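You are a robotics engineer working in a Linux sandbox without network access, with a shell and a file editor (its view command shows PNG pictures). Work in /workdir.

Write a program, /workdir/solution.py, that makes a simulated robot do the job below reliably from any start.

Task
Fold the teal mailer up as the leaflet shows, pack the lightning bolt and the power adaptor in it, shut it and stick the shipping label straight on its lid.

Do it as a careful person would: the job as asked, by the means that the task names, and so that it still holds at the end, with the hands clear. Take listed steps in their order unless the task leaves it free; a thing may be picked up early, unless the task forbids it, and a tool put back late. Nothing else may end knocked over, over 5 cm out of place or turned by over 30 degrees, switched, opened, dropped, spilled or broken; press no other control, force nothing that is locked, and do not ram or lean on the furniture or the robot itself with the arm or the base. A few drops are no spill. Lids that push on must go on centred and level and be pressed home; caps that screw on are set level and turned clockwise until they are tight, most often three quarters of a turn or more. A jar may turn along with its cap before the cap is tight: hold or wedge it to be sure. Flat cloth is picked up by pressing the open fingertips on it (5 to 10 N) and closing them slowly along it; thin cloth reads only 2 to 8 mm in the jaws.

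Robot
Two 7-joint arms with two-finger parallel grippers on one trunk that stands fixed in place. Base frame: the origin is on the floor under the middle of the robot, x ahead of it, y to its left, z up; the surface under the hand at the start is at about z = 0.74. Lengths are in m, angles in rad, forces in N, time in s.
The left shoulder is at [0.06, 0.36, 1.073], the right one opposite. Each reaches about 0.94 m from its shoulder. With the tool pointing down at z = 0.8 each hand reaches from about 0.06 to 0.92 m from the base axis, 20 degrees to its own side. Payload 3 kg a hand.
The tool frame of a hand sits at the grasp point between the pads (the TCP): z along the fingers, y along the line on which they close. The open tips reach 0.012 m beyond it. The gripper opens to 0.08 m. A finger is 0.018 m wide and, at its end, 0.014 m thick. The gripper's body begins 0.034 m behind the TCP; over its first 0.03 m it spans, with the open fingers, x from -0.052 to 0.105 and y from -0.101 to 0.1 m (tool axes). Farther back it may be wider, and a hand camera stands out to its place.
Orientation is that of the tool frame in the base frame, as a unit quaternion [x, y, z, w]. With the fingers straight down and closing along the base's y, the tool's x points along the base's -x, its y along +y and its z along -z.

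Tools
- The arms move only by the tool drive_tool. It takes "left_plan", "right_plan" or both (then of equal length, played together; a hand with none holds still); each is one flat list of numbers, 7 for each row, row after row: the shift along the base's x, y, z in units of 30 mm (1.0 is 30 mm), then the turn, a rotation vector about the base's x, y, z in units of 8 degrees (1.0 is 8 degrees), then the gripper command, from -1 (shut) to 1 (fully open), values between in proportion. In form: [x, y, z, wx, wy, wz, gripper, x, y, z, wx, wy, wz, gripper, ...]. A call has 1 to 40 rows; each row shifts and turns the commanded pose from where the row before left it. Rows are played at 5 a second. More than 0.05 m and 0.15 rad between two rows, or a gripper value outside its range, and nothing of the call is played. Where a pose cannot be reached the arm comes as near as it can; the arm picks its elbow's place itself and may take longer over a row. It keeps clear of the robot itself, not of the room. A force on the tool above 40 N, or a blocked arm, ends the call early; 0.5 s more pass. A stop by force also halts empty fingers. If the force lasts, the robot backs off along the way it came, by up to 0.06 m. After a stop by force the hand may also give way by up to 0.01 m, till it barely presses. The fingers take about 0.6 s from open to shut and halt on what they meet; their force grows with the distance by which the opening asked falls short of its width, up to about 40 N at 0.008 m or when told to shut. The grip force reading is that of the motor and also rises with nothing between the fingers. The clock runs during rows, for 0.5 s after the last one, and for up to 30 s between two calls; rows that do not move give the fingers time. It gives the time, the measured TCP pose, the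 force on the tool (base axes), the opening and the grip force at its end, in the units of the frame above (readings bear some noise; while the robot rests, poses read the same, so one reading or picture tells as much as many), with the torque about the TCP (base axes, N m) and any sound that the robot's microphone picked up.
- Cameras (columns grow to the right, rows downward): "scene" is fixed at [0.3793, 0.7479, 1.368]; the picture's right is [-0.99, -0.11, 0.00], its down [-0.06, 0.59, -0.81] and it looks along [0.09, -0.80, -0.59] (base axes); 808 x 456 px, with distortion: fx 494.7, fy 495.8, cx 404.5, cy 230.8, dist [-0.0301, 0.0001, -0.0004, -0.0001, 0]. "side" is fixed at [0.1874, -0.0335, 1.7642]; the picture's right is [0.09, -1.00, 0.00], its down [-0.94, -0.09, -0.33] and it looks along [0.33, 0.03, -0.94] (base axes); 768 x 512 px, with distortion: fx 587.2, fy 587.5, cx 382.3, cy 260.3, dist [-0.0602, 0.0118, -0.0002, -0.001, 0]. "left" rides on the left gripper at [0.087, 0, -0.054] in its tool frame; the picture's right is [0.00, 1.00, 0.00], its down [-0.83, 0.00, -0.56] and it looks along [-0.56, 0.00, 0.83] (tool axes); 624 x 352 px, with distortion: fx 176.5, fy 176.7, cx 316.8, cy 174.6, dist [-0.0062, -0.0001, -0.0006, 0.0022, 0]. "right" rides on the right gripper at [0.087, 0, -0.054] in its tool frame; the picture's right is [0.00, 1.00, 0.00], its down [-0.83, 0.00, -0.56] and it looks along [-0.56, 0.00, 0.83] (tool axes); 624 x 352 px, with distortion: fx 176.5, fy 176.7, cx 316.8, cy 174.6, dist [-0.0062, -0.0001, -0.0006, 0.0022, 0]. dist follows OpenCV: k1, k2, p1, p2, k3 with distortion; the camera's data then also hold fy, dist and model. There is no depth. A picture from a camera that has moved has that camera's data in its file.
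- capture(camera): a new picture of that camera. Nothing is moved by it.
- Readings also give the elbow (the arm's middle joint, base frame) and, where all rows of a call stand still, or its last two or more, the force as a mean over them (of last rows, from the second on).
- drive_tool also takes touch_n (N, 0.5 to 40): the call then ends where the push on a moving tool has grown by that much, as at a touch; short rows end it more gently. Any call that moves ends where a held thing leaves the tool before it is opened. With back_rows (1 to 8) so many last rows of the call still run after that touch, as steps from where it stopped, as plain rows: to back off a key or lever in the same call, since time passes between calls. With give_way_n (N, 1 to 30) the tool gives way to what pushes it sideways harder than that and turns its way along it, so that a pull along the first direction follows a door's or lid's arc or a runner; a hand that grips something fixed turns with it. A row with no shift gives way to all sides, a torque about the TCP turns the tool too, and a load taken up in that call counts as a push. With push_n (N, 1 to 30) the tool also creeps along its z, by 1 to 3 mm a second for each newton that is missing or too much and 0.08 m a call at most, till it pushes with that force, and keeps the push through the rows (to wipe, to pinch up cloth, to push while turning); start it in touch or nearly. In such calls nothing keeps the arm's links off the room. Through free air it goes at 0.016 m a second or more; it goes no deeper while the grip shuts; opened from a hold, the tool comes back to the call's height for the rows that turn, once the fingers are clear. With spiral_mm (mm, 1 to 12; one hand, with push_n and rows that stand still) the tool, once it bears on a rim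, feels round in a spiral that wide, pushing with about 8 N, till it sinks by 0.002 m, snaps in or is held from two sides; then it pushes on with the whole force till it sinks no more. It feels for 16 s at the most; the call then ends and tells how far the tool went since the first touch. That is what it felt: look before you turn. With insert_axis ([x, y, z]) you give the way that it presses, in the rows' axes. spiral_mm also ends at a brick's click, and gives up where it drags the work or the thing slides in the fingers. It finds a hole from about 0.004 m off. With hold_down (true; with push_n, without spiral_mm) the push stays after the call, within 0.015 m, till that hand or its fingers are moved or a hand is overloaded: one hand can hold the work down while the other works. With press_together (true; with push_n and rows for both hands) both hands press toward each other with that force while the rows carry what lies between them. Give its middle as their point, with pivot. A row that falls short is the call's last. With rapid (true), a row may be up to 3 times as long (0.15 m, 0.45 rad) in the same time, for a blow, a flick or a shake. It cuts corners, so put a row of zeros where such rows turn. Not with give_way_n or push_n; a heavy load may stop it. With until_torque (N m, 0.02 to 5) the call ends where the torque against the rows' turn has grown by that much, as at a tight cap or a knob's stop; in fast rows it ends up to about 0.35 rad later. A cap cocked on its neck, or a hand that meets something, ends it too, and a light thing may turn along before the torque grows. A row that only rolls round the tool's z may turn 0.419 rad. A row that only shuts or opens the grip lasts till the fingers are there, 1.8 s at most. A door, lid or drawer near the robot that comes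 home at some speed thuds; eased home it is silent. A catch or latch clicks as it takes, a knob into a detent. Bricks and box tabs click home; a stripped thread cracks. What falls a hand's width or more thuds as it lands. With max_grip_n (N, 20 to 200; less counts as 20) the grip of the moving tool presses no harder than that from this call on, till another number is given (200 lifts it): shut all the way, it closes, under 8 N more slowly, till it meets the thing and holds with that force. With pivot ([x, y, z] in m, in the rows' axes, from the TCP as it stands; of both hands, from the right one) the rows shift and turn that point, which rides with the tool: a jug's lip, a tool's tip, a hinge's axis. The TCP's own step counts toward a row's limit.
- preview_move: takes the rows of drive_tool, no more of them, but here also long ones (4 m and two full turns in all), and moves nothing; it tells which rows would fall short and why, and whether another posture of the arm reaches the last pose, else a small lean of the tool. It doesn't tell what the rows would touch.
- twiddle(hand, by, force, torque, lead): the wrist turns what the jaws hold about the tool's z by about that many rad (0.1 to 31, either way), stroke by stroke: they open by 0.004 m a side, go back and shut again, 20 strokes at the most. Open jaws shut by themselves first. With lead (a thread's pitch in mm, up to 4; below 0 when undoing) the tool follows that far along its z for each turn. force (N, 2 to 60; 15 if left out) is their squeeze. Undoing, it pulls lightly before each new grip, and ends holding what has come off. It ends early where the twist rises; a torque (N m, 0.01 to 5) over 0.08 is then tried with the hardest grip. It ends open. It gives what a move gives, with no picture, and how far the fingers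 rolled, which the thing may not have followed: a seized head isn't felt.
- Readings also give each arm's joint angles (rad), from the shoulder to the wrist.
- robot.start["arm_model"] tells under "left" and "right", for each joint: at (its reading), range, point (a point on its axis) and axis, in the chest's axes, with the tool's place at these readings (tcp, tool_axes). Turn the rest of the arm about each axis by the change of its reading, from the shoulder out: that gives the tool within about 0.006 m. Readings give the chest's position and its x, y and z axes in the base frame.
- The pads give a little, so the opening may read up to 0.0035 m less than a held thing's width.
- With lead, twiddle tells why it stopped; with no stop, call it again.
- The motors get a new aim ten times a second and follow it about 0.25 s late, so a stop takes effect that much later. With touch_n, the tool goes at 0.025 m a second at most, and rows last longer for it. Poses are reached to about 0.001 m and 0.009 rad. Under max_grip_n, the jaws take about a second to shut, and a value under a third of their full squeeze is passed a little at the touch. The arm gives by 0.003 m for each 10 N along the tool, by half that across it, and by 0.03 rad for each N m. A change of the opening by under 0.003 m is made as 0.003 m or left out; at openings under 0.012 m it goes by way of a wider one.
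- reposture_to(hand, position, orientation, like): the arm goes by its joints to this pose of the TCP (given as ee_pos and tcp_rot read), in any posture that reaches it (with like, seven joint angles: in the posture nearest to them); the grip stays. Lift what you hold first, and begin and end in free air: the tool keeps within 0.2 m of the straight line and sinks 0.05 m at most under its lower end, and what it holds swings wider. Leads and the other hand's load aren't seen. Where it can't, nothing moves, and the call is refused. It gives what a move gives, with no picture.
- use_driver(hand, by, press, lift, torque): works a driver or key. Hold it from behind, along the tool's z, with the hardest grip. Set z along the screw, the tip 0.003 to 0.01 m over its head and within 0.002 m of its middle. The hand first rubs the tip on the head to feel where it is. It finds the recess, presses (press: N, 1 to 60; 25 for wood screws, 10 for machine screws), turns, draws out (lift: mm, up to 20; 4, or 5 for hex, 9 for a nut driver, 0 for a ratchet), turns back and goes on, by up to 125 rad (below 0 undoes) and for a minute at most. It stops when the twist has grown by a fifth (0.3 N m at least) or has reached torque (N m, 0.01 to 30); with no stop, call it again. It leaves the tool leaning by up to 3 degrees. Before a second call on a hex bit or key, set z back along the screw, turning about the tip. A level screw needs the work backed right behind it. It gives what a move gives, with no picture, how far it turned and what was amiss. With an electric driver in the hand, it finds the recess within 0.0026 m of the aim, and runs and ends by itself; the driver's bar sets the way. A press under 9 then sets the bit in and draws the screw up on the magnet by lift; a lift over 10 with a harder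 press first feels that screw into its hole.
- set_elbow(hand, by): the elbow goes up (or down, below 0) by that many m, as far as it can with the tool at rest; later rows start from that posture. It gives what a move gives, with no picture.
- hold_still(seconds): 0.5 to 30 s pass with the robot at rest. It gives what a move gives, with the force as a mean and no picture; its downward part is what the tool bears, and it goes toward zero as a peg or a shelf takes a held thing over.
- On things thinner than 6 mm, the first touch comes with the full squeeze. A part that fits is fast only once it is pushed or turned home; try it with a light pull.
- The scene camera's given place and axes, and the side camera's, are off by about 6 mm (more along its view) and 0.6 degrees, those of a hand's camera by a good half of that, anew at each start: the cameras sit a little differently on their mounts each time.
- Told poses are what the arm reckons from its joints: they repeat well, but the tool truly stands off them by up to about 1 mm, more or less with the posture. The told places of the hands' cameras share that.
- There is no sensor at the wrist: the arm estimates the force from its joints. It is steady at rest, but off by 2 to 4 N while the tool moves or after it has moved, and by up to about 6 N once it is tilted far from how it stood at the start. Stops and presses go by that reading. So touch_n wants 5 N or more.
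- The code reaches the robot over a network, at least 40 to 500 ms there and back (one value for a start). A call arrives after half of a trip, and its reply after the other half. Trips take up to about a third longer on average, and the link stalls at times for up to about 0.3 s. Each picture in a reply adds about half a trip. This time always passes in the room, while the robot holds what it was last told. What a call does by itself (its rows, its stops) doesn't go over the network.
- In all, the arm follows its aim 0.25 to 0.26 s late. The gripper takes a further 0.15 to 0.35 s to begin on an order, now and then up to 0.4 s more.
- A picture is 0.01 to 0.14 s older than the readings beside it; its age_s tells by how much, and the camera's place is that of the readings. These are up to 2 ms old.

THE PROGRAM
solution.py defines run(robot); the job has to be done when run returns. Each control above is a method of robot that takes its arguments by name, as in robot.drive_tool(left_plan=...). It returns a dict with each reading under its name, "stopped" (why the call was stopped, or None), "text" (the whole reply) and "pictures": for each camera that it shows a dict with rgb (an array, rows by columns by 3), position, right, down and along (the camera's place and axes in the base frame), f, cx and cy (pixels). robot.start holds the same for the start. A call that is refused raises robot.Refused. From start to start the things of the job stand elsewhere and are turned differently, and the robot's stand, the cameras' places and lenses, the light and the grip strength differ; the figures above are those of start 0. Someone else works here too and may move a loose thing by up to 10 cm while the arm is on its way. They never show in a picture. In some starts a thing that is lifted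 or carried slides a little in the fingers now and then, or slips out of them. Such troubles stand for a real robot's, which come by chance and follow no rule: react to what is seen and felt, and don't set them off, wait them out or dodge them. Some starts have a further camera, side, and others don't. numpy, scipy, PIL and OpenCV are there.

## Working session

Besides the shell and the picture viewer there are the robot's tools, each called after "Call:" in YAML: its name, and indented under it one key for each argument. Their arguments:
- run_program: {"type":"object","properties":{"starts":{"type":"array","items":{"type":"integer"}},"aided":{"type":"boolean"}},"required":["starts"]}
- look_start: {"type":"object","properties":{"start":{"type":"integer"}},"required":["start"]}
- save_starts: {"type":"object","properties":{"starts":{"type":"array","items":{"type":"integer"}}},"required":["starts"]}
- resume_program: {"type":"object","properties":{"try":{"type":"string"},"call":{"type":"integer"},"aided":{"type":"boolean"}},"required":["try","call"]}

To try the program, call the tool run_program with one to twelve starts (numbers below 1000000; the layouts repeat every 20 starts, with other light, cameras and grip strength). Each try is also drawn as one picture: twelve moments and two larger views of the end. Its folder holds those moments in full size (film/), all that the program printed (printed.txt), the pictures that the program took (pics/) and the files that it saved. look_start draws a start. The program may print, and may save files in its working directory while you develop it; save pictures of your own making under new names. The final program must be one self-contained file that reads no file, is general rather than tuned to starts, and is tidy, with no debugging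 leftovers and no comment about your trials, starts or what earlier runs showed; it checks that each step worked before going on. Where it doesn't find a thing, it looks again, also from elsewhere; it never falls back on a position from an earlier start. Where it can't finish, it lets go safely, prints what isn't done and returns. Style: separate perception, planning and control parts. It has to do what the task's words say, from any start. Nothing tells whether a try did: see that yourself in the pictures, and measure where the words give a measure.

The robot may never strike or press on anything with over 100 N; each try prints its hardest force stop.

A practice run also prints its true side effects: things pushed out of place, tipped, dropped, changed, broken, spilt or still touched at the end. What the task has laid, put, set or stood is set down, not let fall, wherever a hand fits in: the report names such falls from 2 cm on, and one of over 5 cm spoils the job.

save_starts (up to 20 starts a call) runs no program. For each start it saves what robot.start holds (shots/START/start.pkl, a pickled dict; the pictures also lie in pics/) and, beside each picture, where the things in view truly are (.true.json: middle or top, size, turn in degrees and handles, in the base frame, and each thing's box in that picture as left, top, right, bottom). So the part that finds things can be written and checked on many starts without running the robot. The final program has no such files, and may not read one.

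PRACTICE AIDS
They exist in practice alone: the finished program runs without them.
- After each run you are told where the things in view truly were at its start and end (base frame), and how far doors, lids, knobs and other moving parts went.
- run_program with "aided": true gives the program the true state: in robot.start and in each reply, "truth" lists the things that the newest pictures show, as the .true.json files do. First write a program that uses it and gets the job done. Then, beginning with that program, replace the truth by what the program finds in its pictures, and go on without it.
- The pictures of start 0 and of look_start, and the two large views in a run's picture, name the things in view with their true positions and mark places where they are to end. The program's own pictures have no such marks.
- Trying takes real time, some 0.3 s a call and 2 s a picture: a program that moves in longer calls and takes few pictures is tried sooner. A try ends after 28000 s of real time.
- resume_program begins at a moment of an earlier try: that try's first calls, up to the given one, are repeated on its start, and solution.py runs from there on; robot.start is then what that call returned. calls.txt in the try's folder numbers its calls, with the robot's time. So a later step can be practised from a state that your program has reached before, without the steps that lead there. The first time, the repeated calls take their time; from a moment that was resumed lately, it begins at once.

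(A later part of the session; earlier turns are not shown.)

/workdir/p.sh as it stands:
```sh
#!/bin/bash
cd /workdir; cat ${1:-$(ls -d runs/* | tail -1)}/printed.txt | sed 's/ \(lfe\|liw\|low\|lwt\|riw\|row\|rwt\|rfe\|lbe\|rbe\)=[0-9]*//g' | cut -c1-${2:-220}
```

```bash
cd /workdir; for r in 031 032 033 034; do echo == $r; tail -n 3 runs/${r}_start16/calls.txt | head -1; ./p.sh runs/${r}_start16 170 | tail -9; done; sed -n '/^def main/,$p' runs/034_start16/solution.py; echo ------; sed -n '/^def main/,$p' runs/035_start16/solution.py | head -12; echo -----; sed -n '/^def main/,$p' runs/047_start16/solution.py;sed -n '/^def main/,$p' runs/049_start16/solution.py; sed -n '/^def main/,$p' runs/050_start16/solution.py
```

```text
== 031
2 6.9 s drive_tool
TROUBLE the right hand fell short of its pose
left_joint angles: [0.103, 0.71, 0.527, 2.044, -0.023, 0.733, -2.246] | right_joint angles: [0.592, 0.429, 0.164, 2.536, -0.382, 0.192, 0.976] | right hand out of reach, 
10 trouble: l[ 0.5 43.3 23.9] w39.5 F[0.6 1.6 1.2] J[ 0.1  0.7  0.5  2.  -0.   0.7 -2.2] r[ 28.2 -70.6  17.6] w0.0 F[1.5 2.  0. ] J[ 0.6  0.4  0.2  2.5 -0.4  0.2  1. ] bo
== 032
35 94.4 s drive_tool
62 wing: l[-115.4  193.1    2.3] w2.6 F[-0.5  0.9  5.6] J[-0.1  0.7  0.2  2.   1.5  1.4 -0.8] r[ 60.3 -96.3  28.5] w2.6 F[-0.6 -0.2  0.7] J[-0.9  1.   2.   2.8 -1.7  1.5 
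68 125: l[-116.8  -21.   115.2] w2.6 F[-2.2  4.   8.9] J[-0.2 -0.1  0.3  2.7  1.7  1.5 -2.9] r[ 60.8 -96.6  27.8] w2.6 F[ 3.8 -2.9 -0.4] J[-0.9  1.   2.   2.8 -1.7  1.5  
76 let go: l[-175.3  134.1  113.8] w50.4 F[0.1 0.6 5.4] J[-0.2  0.3  0.2  2.2  1.5  1.5 -1.6] r[ 60.3 -96.1  28.3] w2.3 F[-0.4 -0.6 -0.1] J[-0.9  1.   2.   2.8 -1.7  1.5 
86 held: l[-201.8   -0.1   15.3] w80.0 F[-1.5 -2.7 18.4] J[ 0.1  0.4  0.2  2.7 -0.7  0.1 -0.6] r[ 59.9 -73.7  46.9] w2.3 F[-0.8 -0.6 -0.4] J[-0.6  1.1  1.3  2.6 -2.   1.2
90 out: r[159.6 -60.9 212.1] w0.0 F[-3.5 -0.8  0.3] J[-1.3  1.3  1.9  2.7 -1.2  1.4 -0.6] box[-1.  1.  2.] -90/0 bw=49 fw=68
94 behind: l[-201.7    0.    15.3] w80.0 F[-1.5 -2.8 18.5] J[ 0.1  0.4  0.2  2.7 -0.7  0.1 -0.6] r[ 30.2 165.5  60.7] w0.0 F[-1.7  0.1  0.3] J[-0.3  1.5  1.3  1.4 -1.   1
TROUBLE a move was stopped: stopped in row 24 (right hand): the force on the tool passed its limit at 41 N (the readings are from after the stop); t
left_joint angles: [0.073, 0.382, 0.199, 2.674, -0.688, 0.115, -0.644] | right_joint angles: [-0.592, 1.333, 1.274, 2.138, -1.236, 1.227, -1.738] | right joints allow a t
101 trouble: l[-201.3    0.1   15.7] w80.0 F[ 0.9  0.1 -0.6] J[ 0.1  0.4  0.2  2.7 -0.7  0.1 -0.6] r[29.8 19.5 43.6] w9.4 F[-1.1 -0.7  7.3] J[-0.6  1.3  1.3  2.1 -1.2  1.
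== 033
60 151.4 s drive_tool
105 134 False: r[30.  31.1 53.1] w0.0 F[2.  0.4 2.3] box[-0. -1.  2.] -91/0 bw=132 fw=68 l=6
108 137 False: r[29.9 28.8 51. ] w0.0 F[-1.7  1.6  2.6] box[-0. -2.  2.] -91/0 bw=135 fw=68 l=6
110 140 False: r[30.  27.  50.1] w0.0 F[-4.5  1.9  3. ] box[-0. -2.  2.] -91/0 bw=137 fw=68-2 l=6-2
112 143 False: r[30.2 25.5 48.4] w0.0 F[-0.4  2.9  4. ] box[-0. -2.  2.] -91/0 bw=139 fw=68-5 l=6-5
114 146 False: r[30.1 23.9 47.1] w0.0 F[-0.5  4.5  5.7] box[-0. -2.  1.] -91/0 bw=141 fw=68-8 l=6-8
116 149 False: r[30.2 22.6 45.5] w0.0 F[0.3 3.5 9.6] box[-0. -2.  1.] -91/0 bw=143 fw=68-13 l=6-13
120 rest1: r[ 30.1 175.6  60.6] w0.0 F[-2.1 -2.4  1. ] box[-0. -2.  2.] -91/0 bw=83 l=6
148 held: r[30.4 23.  46.3] w0.0 F[-1.9  4.9  6.8] box[-0. -3.  1.] -91/0 bw=142 fw=68-12 l=5-12
151 rest2: r[ 30.2 175.8  60.7] w0.0 F[-1.1 -1.9 -0.1] box[-0. -3.  2.] -91/0 bw=83 l=5
== 034
74 220.4 s hold_still
166 over: r[ 27.  -19.   47.9] w0.0 F[ 0.2 -8.5 10. ] box[-0.  5.  1.] -90/0 bw=82 fw=141-8 l=5-8
168 free: r[  27.7 -109.5   58.5] w0.0 F[-2.2  0.1  1.8] box[-0.  5.  2.] -90/0 bw=82 fw=78
174 over: r[ 26.6 -19.5  47.7] w0.0 F[ 1.2 -7.8  7.8] box[-0.  6.  1.] -90/0 bw=82 fw=140-7 l=5-7
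178 over: r[ 26.6 -18.7  46.6] w0.0 F[ 2.1 -8.3  5.9] box[-0.  6.  1.] -90/0 bw=82 fw=142-12 l=5-12
180 free: r[  27.3 -108.9   58.7] w0.0 F[ 0.6 -0.5  0.8] box[-0.  6.  2.] -90/0 bw=82 fw=83
185 over: r[ 26.  -19.2  47.8] w0.0 F[-0.8 -6.8  7.4] box[-0.  7.  1.] -89/0 bw=82 fw=140-6 l=5-6
196 over: r[ 26.1 -18.8  47.2] w0.0 F[-0.7 -5.3  4.9] box[-0.  7.  1.] -89/0 bw=82 fw=141-10 l=5-10
199 free: r[  26.5 -110.1   59.4] w0.0 F[-0.5 -0.9 -0.3] box[-0.  7.  2.] -89/0 bw=82 fw=84
220 later: r[  26.4 -109.7   59.5] w0.0 F[-1.3 -0.9 -0.2] box[-0.  6.  2.] -89/0 bw=82 fw=84
def main(a,d):
    box=Place([407,0,740],-90.5); d.box=box; arms=a
    def rear(y, z, lean, x=30):
        return box.pose((x, y, z), 90, (0, lean))
    arms.go('right',rear(175,120,0),rear(160,270,0),box.pose((120,0,270),0),box.pose((60, -110, 270), -90), box.pose((28, -110, 120), -90), box.pose((28, -110, 46), -90))
    d.J=True; d.rep('at','right'); d.J=False
    P=lambda t: wall_push(box, 28, -1, t, 0)
    for hold in (0,3,10):
        arms.go("right", *[P(t) for t in range(90, 141, 5)], 2.0, P(145), P(148), step=15); d.take(a.reply); d.rep('over','right')
        if hold: a.reply=a.robot.hold_still(seconds=hold); d.rep('over','right')
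        arms.go("right", *[P(t) for t in range(140, 89, -10)], box.pose((28, -110, 46), -90)); d.cap('right'); d.rep('free','right')
    a.reply=a.robot.hold_still(seconds=20); d.cap('right','side'); d.rep('later','right')
------
def main(a,d):
    box=Place([413,0,740],-89.3); d.box=box; arms=a
    F=box.mirrored(-1)
    a.go('right',shifted(a.told['right'],70*UP))
    a.USUAL_JOINTS=[0.0,0.7,0.9,2.6,-1.3,0.9,0.0]
    a.fly('right',shifted(wall_hold(F,30,130),80*UP)); 
    a.go('right',wall_hold(F,30,110),wall_hold(F,30)); print(a.grip('right',0)); d.J=True; d.rep('pinch','right'); d.J=False
    a.let_up('left'); a.go('left',shifted(a.told['left'],100*UP))
    fold_ears(a,F,d)
-----
def main(a,d):
    box=Place([413,0,740],-89.3); d.box=box; arms=a
    F=box.mirrored(-1); a.told['right']=wall_hold(F,0); h='left'
    P=lambda z,w,x=89.5: F.pose((x,8,z),-90,width=w)
    def rep(n): d.rep(n,h); print('   ',a.reply['stopped'], round(a.reply['left_grip_force'],1),[round(d.ang(n),1) for n in ('left outer wall','left wall top','left inner wall')])
    a.told[h]=opened(a.told[h],16)
    a.move({h:[P(24,15)]},step=1); rep('down')
    for w in (7.5,6.5,8):
        a.press(h,22,20,w); rep(w)
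        if a.clicks: break
        a.press(h,22,8,15); rep('open')
        if a.clicks: break
        a.move({h:[P(24,15)]},step=1); rep('up')
    a.press(h,27,8,22); rep('more')
    a.move({h:[P(100,30)]}); d.cap(h); rep('up')
def main(a,d):
    box=Place([415,0,740],-91); d.box=box; arms=a
    a.told['left']=wall_hold(box,0); d.J=True
    fold_ears(a,box,True,d)
    roll_side(a,box,95,d)
    leave_front_wall(a,box)
    a.go('right',box.pose((250,-60,220),-90)); d.cap('side','scene'); d.rep('end')
def main(a,d):
    box=Place([415,0,740],-91); d.box=box; arms=a
    a.told['left']=wall_hold(box,0)
    roll_side(a,box,95,d)
    leave_front_wall(a,box)
    a.go('right',box.pose((250,-60,220),-90))
    a.fly('right',park('right')); a.fly('left',park('left'))
    box=d.place(); d.rep('end'); d.cap('scene')
    B,A=item(d,BOLT.name),item(d,ADAPTOR.name)
    pack(a,box,BOLT,B,d)
    box=d.place()
    pack(a,box,ADAPTOR,A,d)
    box=d.place()
    fold_wings(a,box,d)
```

```bash
cd /workdir; ls; wc -l src/*.py; cat src/geo.py src/card.py src/ctl.py src/dev.py
```

```text
__pycache__
b.sh
p.sh
pics
runs
shots
solution.py
src
start0
tools
view
   64 src/card.py
  145 src/ctl.py
   40 src/dev.py
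   97 src/geo.py
   74 src/s0.py
   61 src/s2.py
  122 src/s3.py
  151 src/s4.py
   30 src/s5.py
   21 src/x1.py
   16 src/x2.py
    6 src/x3.py
   12 src/x4.py
    9 src/x5.py
  848 total
import re
import time
from collections import namedtuple

import cv2
import numpy as np
from scipy.spatial.transform import Rotation

# ======================================================================================
# Geometry. Lengths are in mm and angles in degrees; only the Arms class speaks metres.
# ======================================================================================

TIP = 12.2          # fingertips, beyond the TCP
HALF_FINGER = 8.7   # half a finger's width
FINGER = 14.0       # a finger's thickness at its end
UP = np.array([0.0, 0.0, 1.0])
HAND = {1: "right", -1: "left"}
SIDE = {"right": 1, "left": -1}

Pose = namedtuple("Pose", "pos rot width")


def sin(angle):
    return np.sin(np.radians(angle))


def cos(angle):
    return np.cos(np.radians(angle))


def wrap(angle, middle=0.0):
    return (angle - middle + 180.0) % 360.0 - 180.0 + middle


def toward(heading, amount=1.0):
    return np.array([cos(heading), sin(heading)]) * amount


def spin(vector):
    """The rotation matrix of a rotation vector given in degrees."""
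    return Rotation.from_rotvec(np.radians(vector)).as_matrix()


def attitude(heading, lean=(0.0, 0.0)):
    """The tool pointing down with its camera toward `heading`, then its wrist leant toward +x and +y."""
    upright = np.array([[cos(heading), sin(heading), 0], [sin(heading), -cos(heading), 0], [0, 0, -1]])
    return spin([-lean[1], lean[0], 0]) @ upright


def heading_and_lean(rot):
    """The inverse of attitude()."""
    wrist = -rot[:, 2]
    flat = np.hypot(wrist[0], wrist[1])
    lean = wrist[:2] / max(flat, 1e-9) * np.degrees(np.arctan2(flat, wrist[2]))
    upright = spin([lean[1], -lean[0], 0]) @ rot
    return np.degrees(np.arctan2(upright[1, 0], upright[0, 0])), lean


def corner(heading, lean, direction, width=0.0):
    """The corner of the fingertips (tool axes) that stands out farthest in a direction."""
    signs = np.sign(np.round(np.asarray(direction, float) @ attitude(heading, lean), 6))
    return np.array([signs[0] * HALF_FINGER, signs[1] * (width / 2 + FINGER), TIP])


class Place:
    """A frame on the table. With side -1 its x is mirrored, so that one plan serves either hand."""

    def __init__(self, origin, yaw, side=1, pitch=0.0):
        self.origin = np.array(origin, float)
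        self.yaw = float(yaw)
        self.side = side
        self.pitch = pitch
        self.axes = spin(UP * yaw) @ spin([pitch, 0, 0]) @ np.diag([side, 1.0, 1.0])

    def mirrored(self, side):
        return Place(self.origin, self.yaw, side, self.pitch)

    def point(self, local):
        return self.origin + np.asarray(local, float) @ self.axes.T

    def local(self, point):
        return (np.asarray(point, float) - self.origin) @ self.axes

    def pose(self, point, heading, lean=(0.0, 0.0), width=0.0, tip=(0.0, 0.0, TIP)):
        """The pose that puts the tool's point `tip` (tool axes) at `point`."""
        rot = attitude(heading, lean)
        pos = np.asarray(point, float) - rot @ np.asarray(tip, float)
        return Pose(self.point(pos), self.axes @ rot @ np.diag([1.0, self.side, 1.0]), width)


def shifted(pose, by, width=None):
    return Pose(pose.pos + np.asarray(by, float), pose.rot, pose.width if width is None else width)


def opened(pose, width):
    return pose._replace(width=width)


# ======================================================================================
# The mailer. Its frame: the middle of its floor, y toward the lid, z up from the table.
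# ======================================================================================

CARD = 3.0
MID = CARD / 2
HALF_DEPTH = 56.3     # front and back creases
EAR_X = 90.0
SIDE_X = 93.2
WALL = 63.1           # every wall's height, crease to crease
TOP_Z = MID + WALL
LID = 109.7
TUCK = 56.0
WING_X = 82.0

Panel = namedtuple("Panel", "parent hinge outward outline")


def flat_panels():
    def both_ways(half):
        return half + [(-x, y) for x, y in reversed(half)]

    panels = {
        "floor": Panel(None, None, None, both_ways([(93.2, -56.3), (93.2, 56.3)])),
        "front": Panel("floor", (0, -56.3), (0, -1), both_ways([(90, -56.3), (90, -119.3), (11, -119.3), (7, -111.5)])),
        "back": Panel("floor", (0, 56.3), (0, 1), both_ways([(90, 56.3), (90, 119.4)])),
        "lid": Panel("back", (0, 119.4), (0, 1), both_ways([(82, 119.4), (82, 229.1)])),
        "tuck": Panel("lid", (0, 229.1), (0, 1), both_ways([(77.5, 229.1), (76, 266), (71, 279), (59, 285)])),
    }
    ear = [(90, 59), (141, 60), (141, 102), (116, 114.5), (90, 117)]
    for side, name in HAND.items():
        def add(part, parent, hinge, outline):
            panels[f"{name} {part}"] = Panel(parent, (side * hinge, 0), (side, 0), [(side * x, y) for x, y in outline])

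        add("front ear", "front", EAR_X, [(x, -y) for x, y in ear])
        add("back ear", "back", EAR_X, ear)
        add("wing", "lid", WING_X, [(82, 121), (97, 125), (112, 136), (125, 152), (134.5, 170), (134.5, 203), (82, 222)])
        add("outer", "floor", SIDE_X, [(93.2, -57.5), (156.3, -57.5), (156.3, 57.5), (93.2, 57.5)])
        add("top", f"{name} outer", 156.3, [(156.3, -54), (163, -54), (163, 54), (156.3, 54)])
        add("inner", f"{name} top", 163, [(163, -54), (222.5, -51), (222.5, 51), (163, 51)])
    return panels


PANELS = flat_panels()


def fold(angles):
    """For each panel, the rotation and shift that take it from the flat sheet to the given crease angles."""
    placed = {"floor": (np.eye(3), np.zeros(3))}
    for name, panel in PANELS.items():
        if panel.parent:
            rot, shift = placed[panel.parent]
            hinge = np.array([*panel.hinge, MID])
            own = spin(np.array([panel.outward[1], -panel.outward[0], 0]) * angles.get(name, 0.0))
            placed[name] = rot @ own, rot @ (hinge - own @ hinge) + shift
    return placed


def on_panel(angles, name, x, y, off=0.0):
    """Where a point of the flat sheet, `off` above its middle plane, lies once folded."""
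    rot, shift = fold(angles)[name]
    return rot @ np.array([x, y, MID + off]) + shift


# ======================================================================================
# Control: the arms
# ======================================================================================

class Trouble(Exception):
    """A step did not go as planned."""


class Arms:
    """Plays lists of poses, and keeps the pose that each hand was last told."""

    HEADING_MIDDLE = {"left": 125.0, "right": -125.0}   # the middle of each wrist's roll
    ELBOW_UP = [0.5, 0.2, 0.2, 2.3, 0.0, 0.8, -0.8]
    ELBOW_OUT = [0.0, 0.7, 0.9, 2.6, -1.6, 0.9, 0.3]     # lets the tool lean toward the robot

    def __init__(self, robot):
        self.robot = robot
        self.reply = robot.start
        self.clicks = 0
        self.told = {hand: self.measured(hand) for hand in SIDE}
        for hand in SIDE:
            if self.told[hand].width < 6:
                self.told[hand] = opened(self.told[hand], 0.0)

    def measured(self, hand):
        return Pose(np.array(self.reply[hand + "_ee_pos"]) * 1000,
                    Rotation.from_quat(self.reply[hand + "_tcp_rot"]).as_matrix(),
                    min(self.reply[hand + "_grip_width"] * 1000, 80.0))

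    def force(self, hand):
        return np.array(self.reply[hand + "_contact_force"])

    def settle(self, hand):
        """Takes the measured pose for the told one, after a call that chose its own way."""
        self.told[hand] = opened(self.measured(hand), self.told[hand].width)

    def between(self, hand, start, end, step, turn):
        """Poses from start to end, rolling the wrist the way that its range allows."""
        (h0, lean0), (h1, lean1) = heading_and_lean(start.rot), heading_and_lean(end.rot)
        h0, h1 = wrap(h0, self.HEADING_MIDDLE[hand]), wrap(h1, self.HEADING_MIDDLE[hand])
        if abs(wrap(h1 - h0)) < 20:
            h1 = h0 + wrap(h1 - h0)
        angle = np.hypot(h1 - h0, np.linalg.norm(lean1 - lean0))
        count = max(1, int(np.ceil(max(np.linalg.norm(end.pos - start.pos) / step, angle / turn) - 1e-6)))
        return [Pose(start.pos + (end.pos - start.pos) * t,
                     attitude(h0 + (h1 - h0) * t, lean0 + (lean1 - lean0) * t),
                     start.width + (end.width - start.width) * t)
                for t in np.arange(1, count + 1) / count]

    def track(self, hand, path, step, turn):
        """One pose a row. A number in the path sets the step length from there on."""
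        poses = [self.told[hand]]
        for item in path:
            if isinstance(item, Pose):
                poses += self.between(hand, poses[-1], item, step, turn)
            else:
                step = item
        return poses

    @staticmethod
    def rows(poses):
        rows = []
        for a, b in zip(poses, poses[1:]):
            turn = np.degrees(Rotation.from_matrix(b.rot @ a.rot.T).as_rotvec())
            rows += [*(b.pos - a.pos) / 30, *turn / 8, np.clip(b.width / 40 - 1, -1, 1)]
        return [float(value) for value in rows]

    def move(self, paths, step=45.0, turn=7.5, loose=False, **options):
        """Plays a path for one hand or for both, and returns why it stopped early, or None.

        With `loose`, the jaws only guide the work, so the path goes on when they lose touch with it."""
        tracks = {hand: self.track(hand, path, step, turn) for hand, path in paths.items()}
        count = max(len(track) for track in tracks.values())
        for track in tracks.values():
            track += [track[-1]] * (count - len(track))
        done = 0
        while done < count - 1:
            parts = {hand: [self.told[hand]] + track[done + 1:done + 41] for hand, track in tracks.items()}
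            self.reply = self.robot.drive_tool(**{hand + "_plan": self.rows(part) for hand, part in parts.items()},
                                               **options)
            self.clicks += sum(line.count("click") for line in self.reply["text"].splitlines() if "heard" in line)
            stopped = self.reply["stopped"]
            for hand, part in parts.items():
                self.told[hand] = part[-1]
                if stopped or "push_n" in options:
                    self.settle(hand)
            row = re.search(r"row (\d+).*left the tool", stopped or "")
            if stopped and not (loose and row):
                return stopped
            done += max(1, int(row.group(1)) - 1) if stopped else 40
        return None

    def go(self, hand, *path, **options):
        return self.go_both({hand: path}, **options)

    def go_both(self, paths, slack=14.0, **options):
        """Plays paths that have to run through, and checks that the hands arrived."""
        stopped = self.move(paths, **options)
        if stopped:
            raise Trouble("a move was stopped: " + str(stopped)[:120])
        for hand in paths:
            there, told = self.measured(hand), self.told[hand]
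            askew = np.degrees(Rotation.from_matrix(there.rot @ told.rot.T).magnitude())
            if np.linalg.norm(there.pos - told.pos) > slack or askew > 6:
                self.told[hand] = opened(there, told.width)
                raise Trouble(f"the {hand} hand fell short of its pose")

    def wait(self, seconds):
        self.reply = self.robot.hold_still(seconds=seconds)

    def fly(self, hand, pose, like=ELBOW_UP):
        """Goes to a pose in free air by the joints, into the posture nearest to `like`."""
        self.reply = self.robot.reposture_to(hand=hand, position=list(pose.pos / 1000), like=like,
                                             orientation=list(Rotation.from_matrix(pose.rot).as_quat()))
        self.settle(hand)

    def grip(self, hand, width, **options):
        """Sets the opening, and returns what it then reads."""
        self.move({hand: [opened(self.told[hand], width)] * 2}, **options)
        return self.measured(hand).width

    def touch(self, hand, by):
        """Feels along `by`. Returns the pose at which the tool just touches, or None."""
        start = self.told[hand]
        if not self.move({hand: [shifted(start, by)]}, step=1.0, touch_n=5):
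            return None
        return self.told[hand]

    def press(self, hand, force, rows=6, width=None, **options):
        """Pushes along the tool with a steady force, while the jaws go to `width`."""
        pose = self.told[hand] if width is None else opened(self.told[hand], width)
        return self.move({hand: [pose] * rows}, push_n=force, loose=True, **options)

    def hold_down(self, hand, force=18.0):
        """From just above the work, presses it onto the table until the hand is moved again."""
        for _ in range(3):
            stopped = self.move({hand: [self.told[hand]] * 8}, push_n=force, hold_down=True, insert_axis=[0, 0, -1])
            if not stopped and self.force(hand)[2] > force / 2:
                return
        raise Trouble(f"the {hand} hand finds nothing to press on")

    def let_up(self, hand, by=25.0):
        self.move({hand: [shifted(self.told[hand], by * UP)] * 2}, step=6.0, loose=True)
        self.settle(hand)

np.set_printoptions(precision=1, suppress=True, linewidth=200)
class Dev:
    def __init__(s, arms): s.a=arms; s.T={}; s.box=None; s.J=False; s.take(arms.reply)
    def take(s, r):
        if 'truth' in r: s.T={t['name'].replace('teal mailer ',''):t for t in r['truth']}
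    def cap(s,*cams):
        for c in cams: s.take(s.a.robot.capture(camera=c))
    def place(s, cam='side'):
        s.cap(cam); m=s.T['teal mailer']; s.box=Place([m['centre'][0]*1000,m['centre'][1]*1000,740],m['yaw']); return s.box
    def where(s,*ns): print({n:s.box.local(np.array(s.T[n]['centre'])*1000).round() for n in ns if n in s.T})
    def ang(s,n): return s.T[n]['now']
    def rep(s, name, *hands):
        s.take(s.a.reply); m=s.T.get('teal mailer'); out=f"{s.a.reply['clock']:.0f} {name}:"
        for h in hands:
            p=s.a.measured(h); out+=f" {h[0]}{s.box.local(p.pos) if s.box else p.pos} w{p.width:.1f} F{s.a.force(h)@(s.box.axes if s.box else np.eye(3))}"+(f" J{np.array(s.a.reply[h+'_joint angles'])}" if s.J else '')
        if m: out+=f" box{(s.box.local(np.array(m['centre'])*1000) if s.box else np.array(m['centre'])*1000).round()} {m['yaw']:.0f}/{m['tilt']}"
        out+=''.join(' <'+l[:90]+'>' for l in s.a.reply['text'].split('\n') if 'sound' in l or 'click' in l or 'heard' in l or 'microphone' in l)
        print(out,' '.join(f"{''.join(w[0] for w in n.split())}={t['now']:.0f}" for n,t in sorted(s.T.items()) if 'now' in t and abs(t['now'])>1.5))

def run(robot):
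    LOG=[]; raw=robot.drive_tool
    class Spy:
        def __getattr__(s,n):
            f=getattr(robot,n)
            if not callable(f) or n in('capture','preview_move'): return f
            def g(**k):
                r=f(**k); LOG.append((n,k,{x:v for x,v in r.items() if x not in('pictures','truth')})); return r
            return g
    LOG.append(('start',{},{x:v for x,v in robot.start.items() if x not in('pictures','truth')}))
    a=Arms(Spy()); d=Dev(a)
    try: main(a,d)
    except Trouble as e:
        print('TROUBLE',e); print(why(a.reply)); d.rep('trouble','left','right')
    finally:
        import pickle; pickle.dump(LOG,open('log.pkl','wb'))


def why(r):
    return ' | '.join(l for l in r['text'].split('\n') if not l.startswith(('left_','right_','chest','clock')) or 'joint' in l)[:900]
```

```bash
cd /workdir; cat src/s0.py src/s2.py src/s3.py src/x2.py
```

```text
PRESS = 9.0   # a hand told this far into the table presses with about 20 N


def raise_front(arms, box, side, d):
    lifter, holder = HAND[side], HAND[-side]
    frame = box.mirrored(side)
    lean = toward(100, 24)
    nail = np.array([-HALF_FINGER, 0, TIP])

    def hold(z, pull=0.0):
        return frame.pose((0, 46 - pull, z), 100, lean, 40, corner(100, lean, -UP))

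    def lift(y, z):
        return frame.pose((28, y, z), -90, tip=nail)

    def tip():
        return frame.local(arms.measured(lifter).pos) + attitude(-90) @ nail

    def felt(hand):
        return (arms.force(hand) @ frame.axes)[1]

    def bite(edge):
        """Squeezes the sheet between the lifter and the holder's pull, then drags its edge up."""
        y, z, pull = edge + 2.5, floor - 0.2, 4.0
        paths = {lifter: [15.0, lift(edge - 5, 12), lift(edge - 5, 4), 1.0, lift(edge - 5, z), 0.8, lift(y, z)],
                 holder: [3.0, hold(floor + CARD + 1), 1.0, hold(floor + CARD - PRESS, pull)]}
        for _ in range(6):
            if arms.move(paths, step=0.8):
                d.rep('STOP', lifter, holder)
                return False, tip()[1]
            d.rep('in', lifter, holder)
            if -felt(lifter) > 10.5:
                break
            y += np.clip((12.5 + felt(lifter)) / 2, 0.8, 3.0)
            pull += np.clip((7 - felt(holder)) / 3, 0, 2)
            paths = {lifter: [lift(y, z)], holder: [hold(floor + CARD - PRESS, pull)]}
        edge = tip()[1] + 1.0
        stopped = arms.move({lifter: [lift(y + WALL * (1 - cos(t)), z + WALL * sin(t)) for t in range(4, 49, 4)]})
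        d.rep('top', lifter, holder)
        return not stopped and -felt(lifter) > 4.5, edge

    edge = -HALF_DEPTH - WALL
    arms.go_both({holder: [hold(120), hold(8)], lifter: [lift(-95, 120), lift(-95, 7)]})
    arms.touch(lifter, -9 * UP)
    floor = tip()[2] - CARD
    arms.go(lifter, lift(-95, 12), lift(edge - 5, 12))
    for _ in range(6):
        lifted, edge = bite(edge)
        arms.go(lifter, lift(edge - 5, tip()[2] + 2), step=15)
        if lifted:
            break

    def behind(angle):
        back = np.clip((angle - 20) / 2, 0, 25)
        slope = max(angle, 90 - back)
        y = edge + WALL * (1 - cos(angle)) + 10 * cos(slope) - MID * sin(angle)
        return frame.pose((28, y, MID + WALL * sin(angle) - 10 * sin(slope)), -90, (0, -back), tip=nail)

    arms.go(lifter, lift(edge - 5, 8), *[behind(angle) for angle in range(15, 136, 6)], step=15)
    d.rep('over', lifter, holder)
    arms.go(lifter, *[behind(angle) for angle in range(125, 54, -10)])
    arms.go_both({lifter: [shifted(arms.told[lifter], frame.axes @ (0, -20, 90))], holder: [hold(10), hold(140)]})
    d.rep('free', lifter, holder)


def wall_pinch(frame, x, angle, width, radius=48.0, lift=0.0):
    """The jaws astride the front wall, which stands at `angle`."""
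    point = (x, -HALF_DEPTH - radius * cos(angle), MID + radius * sin(angle) + lift)
    return frame.pose(point, 0, (0, angle - 90), width, tip=(0, 0, 0))


def park(hand):
    return Pose(np.array([380.0, -SIDE[hand] * 330.0, 1000.0]), attitude(-SIDE[hand] * 90), 0.0)

CARRY = 190.0    # how high the sheet's floor hangs while it is carried
SLOPE = -16.0    # and how it slopes
HANGING = 34.0   # the front crease's angle under the sheet's weight


def wing_pinch(frame, angle, width, out=0.0):
    """The jaws on a lid wing from the side, with the sheet hanging level and its back crease at `angle`."""
    point = on_panel({"back": angle}, "lid", 116 + out, 193)
    return frame.pose(point, 270 + angle, (90, 0), width, tip=(0, 0, 0))


def start_back(arms, box, d):
    frame = box.mirrored(-1)
    arms.go("left", shifted(wing_pinch(frame, 0, 80, 70), 60 * UP), wing_pinch(frame, 0, 80, 45))
    arms.go("left", wing_pinch(frame, 0, 80), step=15)
    print(arms.grip("left", 0)); d.rep('wing', 'left', 'right')
    arms.go("left", *[wing_pinch(frame, angle, 0) for angle in range(5, 126, 5)])
    d.rep('125', 'left', 'right')
    arms.go("left", *[wing_pinch(frame, angle, 0) for angle in range(120, 54, -5)])
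    arms.grip("left", 50)
    arms.go("left", wing_pinch(frame, 55, 50, 60))
    d.cap('side'); d.rep('let go', 'left', 'right')


def flap_hold(frame, z):
    return frame.pose((203, 0, z), 0, width=80)


def wall_push(frame, x, way, angle, lean, radius=48.0):
    """The shut fingertips on the outside of the back (way 1) or front (way -1) wall, which stands at `angle`."""
    off = MID + HALF_FINGER * abs(sin(angle + lean))
    y = HALF_DEPTH + radius * cos(angle) + off * sin(angle)
    return frame.pose((x, way * y, MID + radius * sin(angle) - off * cos(angle)), way * 90, (0, way * lean))


def overfold_walls(arms, box, d):
    left = box.mirrored(-1)
    arms.go_both({"left": [shifted(arms.told["left"], left.axes @ (60, 0, 30)), flap_hold(left, 150)],
                  "right": [20.0, wall_pinch(box, 60, 55, 0, lift=30), 8.0, wall_pinch(box, 60, 68, 0, lift=1)]})
    arms.go("left", flap_hold(left, 8), 2.0, flap_hold(left, CARD + 1))
    arms.hold_down("left")
    d.rep('held', 'left', 'right')
    arms.grip("right", 30)

    def rear(y, z, lean, x=30):
        return box.pose((x, y, z), 90, (0, lean))

    arms.go("right", wall_pinch(box, 60, 68, 30, radius=130), box.pose((160, -60, 200), 30)); d.rep('out','right')
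    arms.go("right", rear(265, 200, 0, 190), rear(262, 150, 0, 40), rear(250, 90, 5), rear(205, 55, 20), rear(160, 50, 30))
    d.cap('scene'); d.rep('behind', 'left', 'right')
    arms.go("right", rear(80, 50, 30), *[wall_push(box, 30, 1, t, np.interp(t, (90, 130), (30, 15))) for t in range(90, 166, 5)], step=12)
    d.cap('scene'); d.rep('over', 'left', 'right')
    arms.go("right", *[wall_push(box, 30, 1, t, np.interp(t, (90, 130), (30, 15))) for t in range(160, 89, -10)],
            rear(130, 55, 25), rear(160, 120, 0), rear(160, 270, 0))
    d.rep('free', 'right')
    arms.go("right", box.pose((60, -110, 270), -90), box.pose((28, -110, 120), -90), box.pose((28, -110, 46), -90))
    arms.go("right", *[wall_push(box, 28, -1, t, 0) for t in range(90, 166, 5)], step=15)
    d.rep('over', 'left', 'right')
    arms.go("right", *[wall_push(box, 28, -1, t, 0) for t in range(160, 79, -10)], box.pose((28, -110, 120), -90))
    d.cap('scene'); d.rep('free', 'left', 'right')

HELD = 85.0   # the front wall's angle in the holding hand


def wall_hold(frame, width, radius=52.0, roll=0.0, edge=141.0, x=-64.0, wall=HELD):
    """The jaws astride the front wall near its -x end, with the box tipped by `roll` about the line x = -edge."""
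    edge = np.array([-edge, 0, 0])
    point = np.array([x, -HALF_DEPTH - radius * cos(wall), MID + radius * sin(wall)])
    tipped = spin([0, -roll, 0])
    rot = tipped @ spin([90 - wall, 0, 0]) @ attitude(180, (-26, 0))
    return frame.pose(edge + tipped @ (point - edge), *heading_and_lean(rot), width, tip=(0, 0, 0))


def ear_push(frame, way, angle, heading, lean, wall=HELD, reach=40.0, z=38.0, width=80.0):
    """A fingertip on the outside of the back (way 1) or front (way -1) ear, which stands at `angle`."""
    outward = np.array([sin(angle), way * cos(angle), 0])
    along = np.array([cos(angle), -way * sin(angle), 0])
    hinge = np.array([EAR_X, way * (HALF_DEPTH + z * cos(wall)), z])
    facing = np.clip(-4 * outward @ attitude(heading, lean), -1, 1)
    tip = np.array([facing[0] * HALF_FINGER, way * (width + FINGER) / 2 + facing[1] * FINGER / 2, TIP])
    return frame.pose(hinge + reach * along + MID * outward, heading, lean, width, tip)


def back_ear_push(frame, angle, fixed):
    """The hand rolls and leans to get past the lid's wing. The ear pulls its wall in and then out, unless that is `fixed`."""
    keys = np.array([(0, -18, 37, -14, 84, 43), (15, -25, 36, -20, 90, 43), (30, -55, 26, -28, 93, 43),
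                     (50, -75, 20, -30, 94, 43), (70, -90, 12, -29, 92, 43), (90, -100, 8, -26, 84, 42),
                     (115, -102, 2, -19, 74, 33), (150, -102, 0, -10, 64, 35)])
    heading, lean_x, lean_y, wall, reach = (np.interp(angle, keys[:, 0], column) for column in keys.T[1:])
    if not fixed:
        return ear_push(frame, 1, angle, heading, (lean_x, lean_y), wall, reach, z=36.0)
    lean_y = min(lean_y, -25) if angle > 50 else lean_y
    return ear_push(frame, 1, angle, heading, (lean_x, lean_y), 88, min(reach, 40), np.interp(angle, (50, 90), (36, 41)))


def back_ear_pinch(frame, wall, width, lift=0.0):
    point = on_panel({"back": wall, "right back ear": 90}, "right back ear", EAR_X + 40, HALF_DEPTH + 44)
    return frame.pose(point + lift * UP, -90, (0, 70 - wall), width, tip=(0, 0, 0))


def fold_ears(arms, frame, fixed, d):
    hand = HAND[frame.side]
    out = frame.axes @ (1, 0, 0)

    def front(angle):
        return ear_push(frame, -1, angle, 0, (0, 0), 88 if fixed else HELD)

    def back(angle):
        return back_ear_push(frame, angle, fixed)

    arms.go(hand, shifted(front(-18), 90 * UP), front(-18), 15.0, *map(front, range(-10, 147, 12)))
    arms.wait(3); d.rep('dwell', hand)
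    start = shifted(back(0), frame.axes @ (3, 14, 0))
    arms.go(hand, *map(front, range(130, 69, -20)), frame.pose((175, -60, 110), 0, width=80),
            shifted(start, 50 * out + 50 * UP), shifted(start, 25 * out), start, 15.0, *map(back, range(0, 151, 10)))
    arms.wait(3); d.cap(hand); d.rep('dwell', hand)
    arms.go(hand, *map(back, range(135, 74, -15)), shifted(back(75), 40 * UP + 10 * out))
    if fixed:
        arms.go(hand, frame.pose((220, -20, 130), -90))
    else:
        arms.go(hand, back_ear_pinch(frame, 68, 40, 45), back_ear_pinch(frame, 68, 40))
        print(arms.grip(hand, 0))
        arms.go(hand, *[back_ear_pinch(frame, wall, 0) for wall in range(72, 97, 3)])
        arms.grip(hand, 30)
        arms.go(hand, back_ear_pinch(frame, 86, 30), back_ear_pinch(frame, 86, 30, 50),
                shifted(back_ear_pinch(frame, 80, 0, 70), 120 * out))
    d.cap('side'); d.rep('free', hand)


def roll_side(arms, frame, edge, d):
    worker, holder = HAND[frame.side], HAND[-frame.side]

    def ramp(x, z, heading, lean):
        return frame.pose((x, -8, z), heading, (lean, 0), 0, corner(heading, (lean, 0), (-1, 0, 0)))

    def astride(x, z, lean, width):
        """By the end of the outer finger's pad."""
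        return frame.pose((x, np.interp(lean, (8, 26), (4, -8)), z), -90, (lean, 0), width, (0, -width / 2, TIP))

    def rep(name):
        d.cap(worker); d.rep(name, worker)

    tipping = [wall_hold(frame, 0, roll=angle, edge=edge) for angle in np.linspace(0, 17 if edge > 100 else 20, 7)]
    arms.go_both({holder: tipping, worker: [ramp(270, 140, 0, 35)]})
    arms.go(worker, ramp(240, 60, 0, 35), ramp(190, 48, 0, 35), step=20); rep('under')
    arms.go(holder, *tipping[::-1])
    arms.go(worker, ramp(175, 70, 0, 33), ramp(160, 91, -30, 30), ramp(139, 103, -70, 25), ramp(119, 106, -90, 25),
            ramp(97, 99, -90, 30), step=10); rep('A2')
    keys = ((161, 62, 30, 60), (161, 62, 30, 60), (142, 48, 35, 60), (133, 38, 35, 60), (112, 48, 26, 48), (94, 50, 16, 46),
            (94, 32, 12, 40), (94, 27, 8, 26), (95, 27, 4, 17))
    ready = astride(97, 24.5, 0, 15)
    arms.go(worker, *[astride(*key) for key in keys], ready, ready, step=5, loose=True); rep('rolled')
    arms.clicks = 0
    for width in (8.4, 8.0, 8.8, 7.6, 8.4, 9.2):
        arms.press(worker, 22, 18, width); d.rep(width, worker)
        arms.press(worker, 22, 8, 15); d.rep('open', worker)
        if arms.clicks:
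            break
        arms.let_up(worker, 11)
        arms.go(worker, ready, step=2, loose=True)
    arms.press(worker, 27, 8, 22); d.rep('home', worker)
    arms.let_up(worker, 20)
    arms.go(worker, astride(105, 110, 0, 30)); rep('done')


def take_front_wall(arms, frame, d, **where):
    holder = HAND[-frame.side]
    there = wall_hold(frame, 36, **where)
    above = shifted(there, -90 * there.rot[:, 2])
    arms.fly(holder, shifted(above, frame.axes @ (-170, -20, 170)), arms.ELBOW_OUT)
    arms.go(holder, shifted(above, frame.axes @ (0, -20, 0)), 20.0, shifted(there, -35 * there.rot[:, 2]), there)
    if arms.grip(holder, 0) < 1.5:
        raise Trouble("the front wall is not between the jaws")
    d.rep('holding', holder)


def leave_front_wall(arms, frame):
    holder = HAND[-frame.side]
    arms.grip(holder, 30)
    there = arms.told[holder]
    arms.go(holder, shifted(there, -45 * there.rot[:, 2]), shifted(there, frame.axes @ (-60, -20, 90)),
            shifted(there, frame.axes @ (-210, -20, 200)))

def main(a,d):
    B=d.place(); d.J=True
    raise_front(a,B,1,d)
    a.go('left',park('left')); B=d.place(); d.rep('seen')
    h='right'; w=d.ang('front wall')
    a.go(h,shifted(a.told[h],150*UP))
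    a.USUAL_JOINTS=[0.0,0.7,0.9,2.6,-1.85,0.9,0.65]
    a.fly(h,wall_pinch(B,60,w,40,130,lift=100)); d.rep('flown',h)
    a.go(h,wall_pinch(B,60,w,40,130),wall_pinch(B,60,w,40)); d.cap(h)
    print(a.grip(h,0)); d.rep('pinched',h)
    a.go(h,wall_pinch(B,60,w,0,lift=15),wall_pinch(B,60,w-15,0,lift=50),step=8,turn=4); d.rep('lifted',h)
    G=Place([410,0,740],-90); H=Place([420,0,740+CARRY],-90,pitch=SLOPE); d.box=H
    a.go('right',wall_pinch(H,60,HANGING,0),step=20,turn=4); d.cap('scene'); d.rep('carried','right')
    start_back(a,H,d); d.box=G
    overfold_walls(a,G,d)
```

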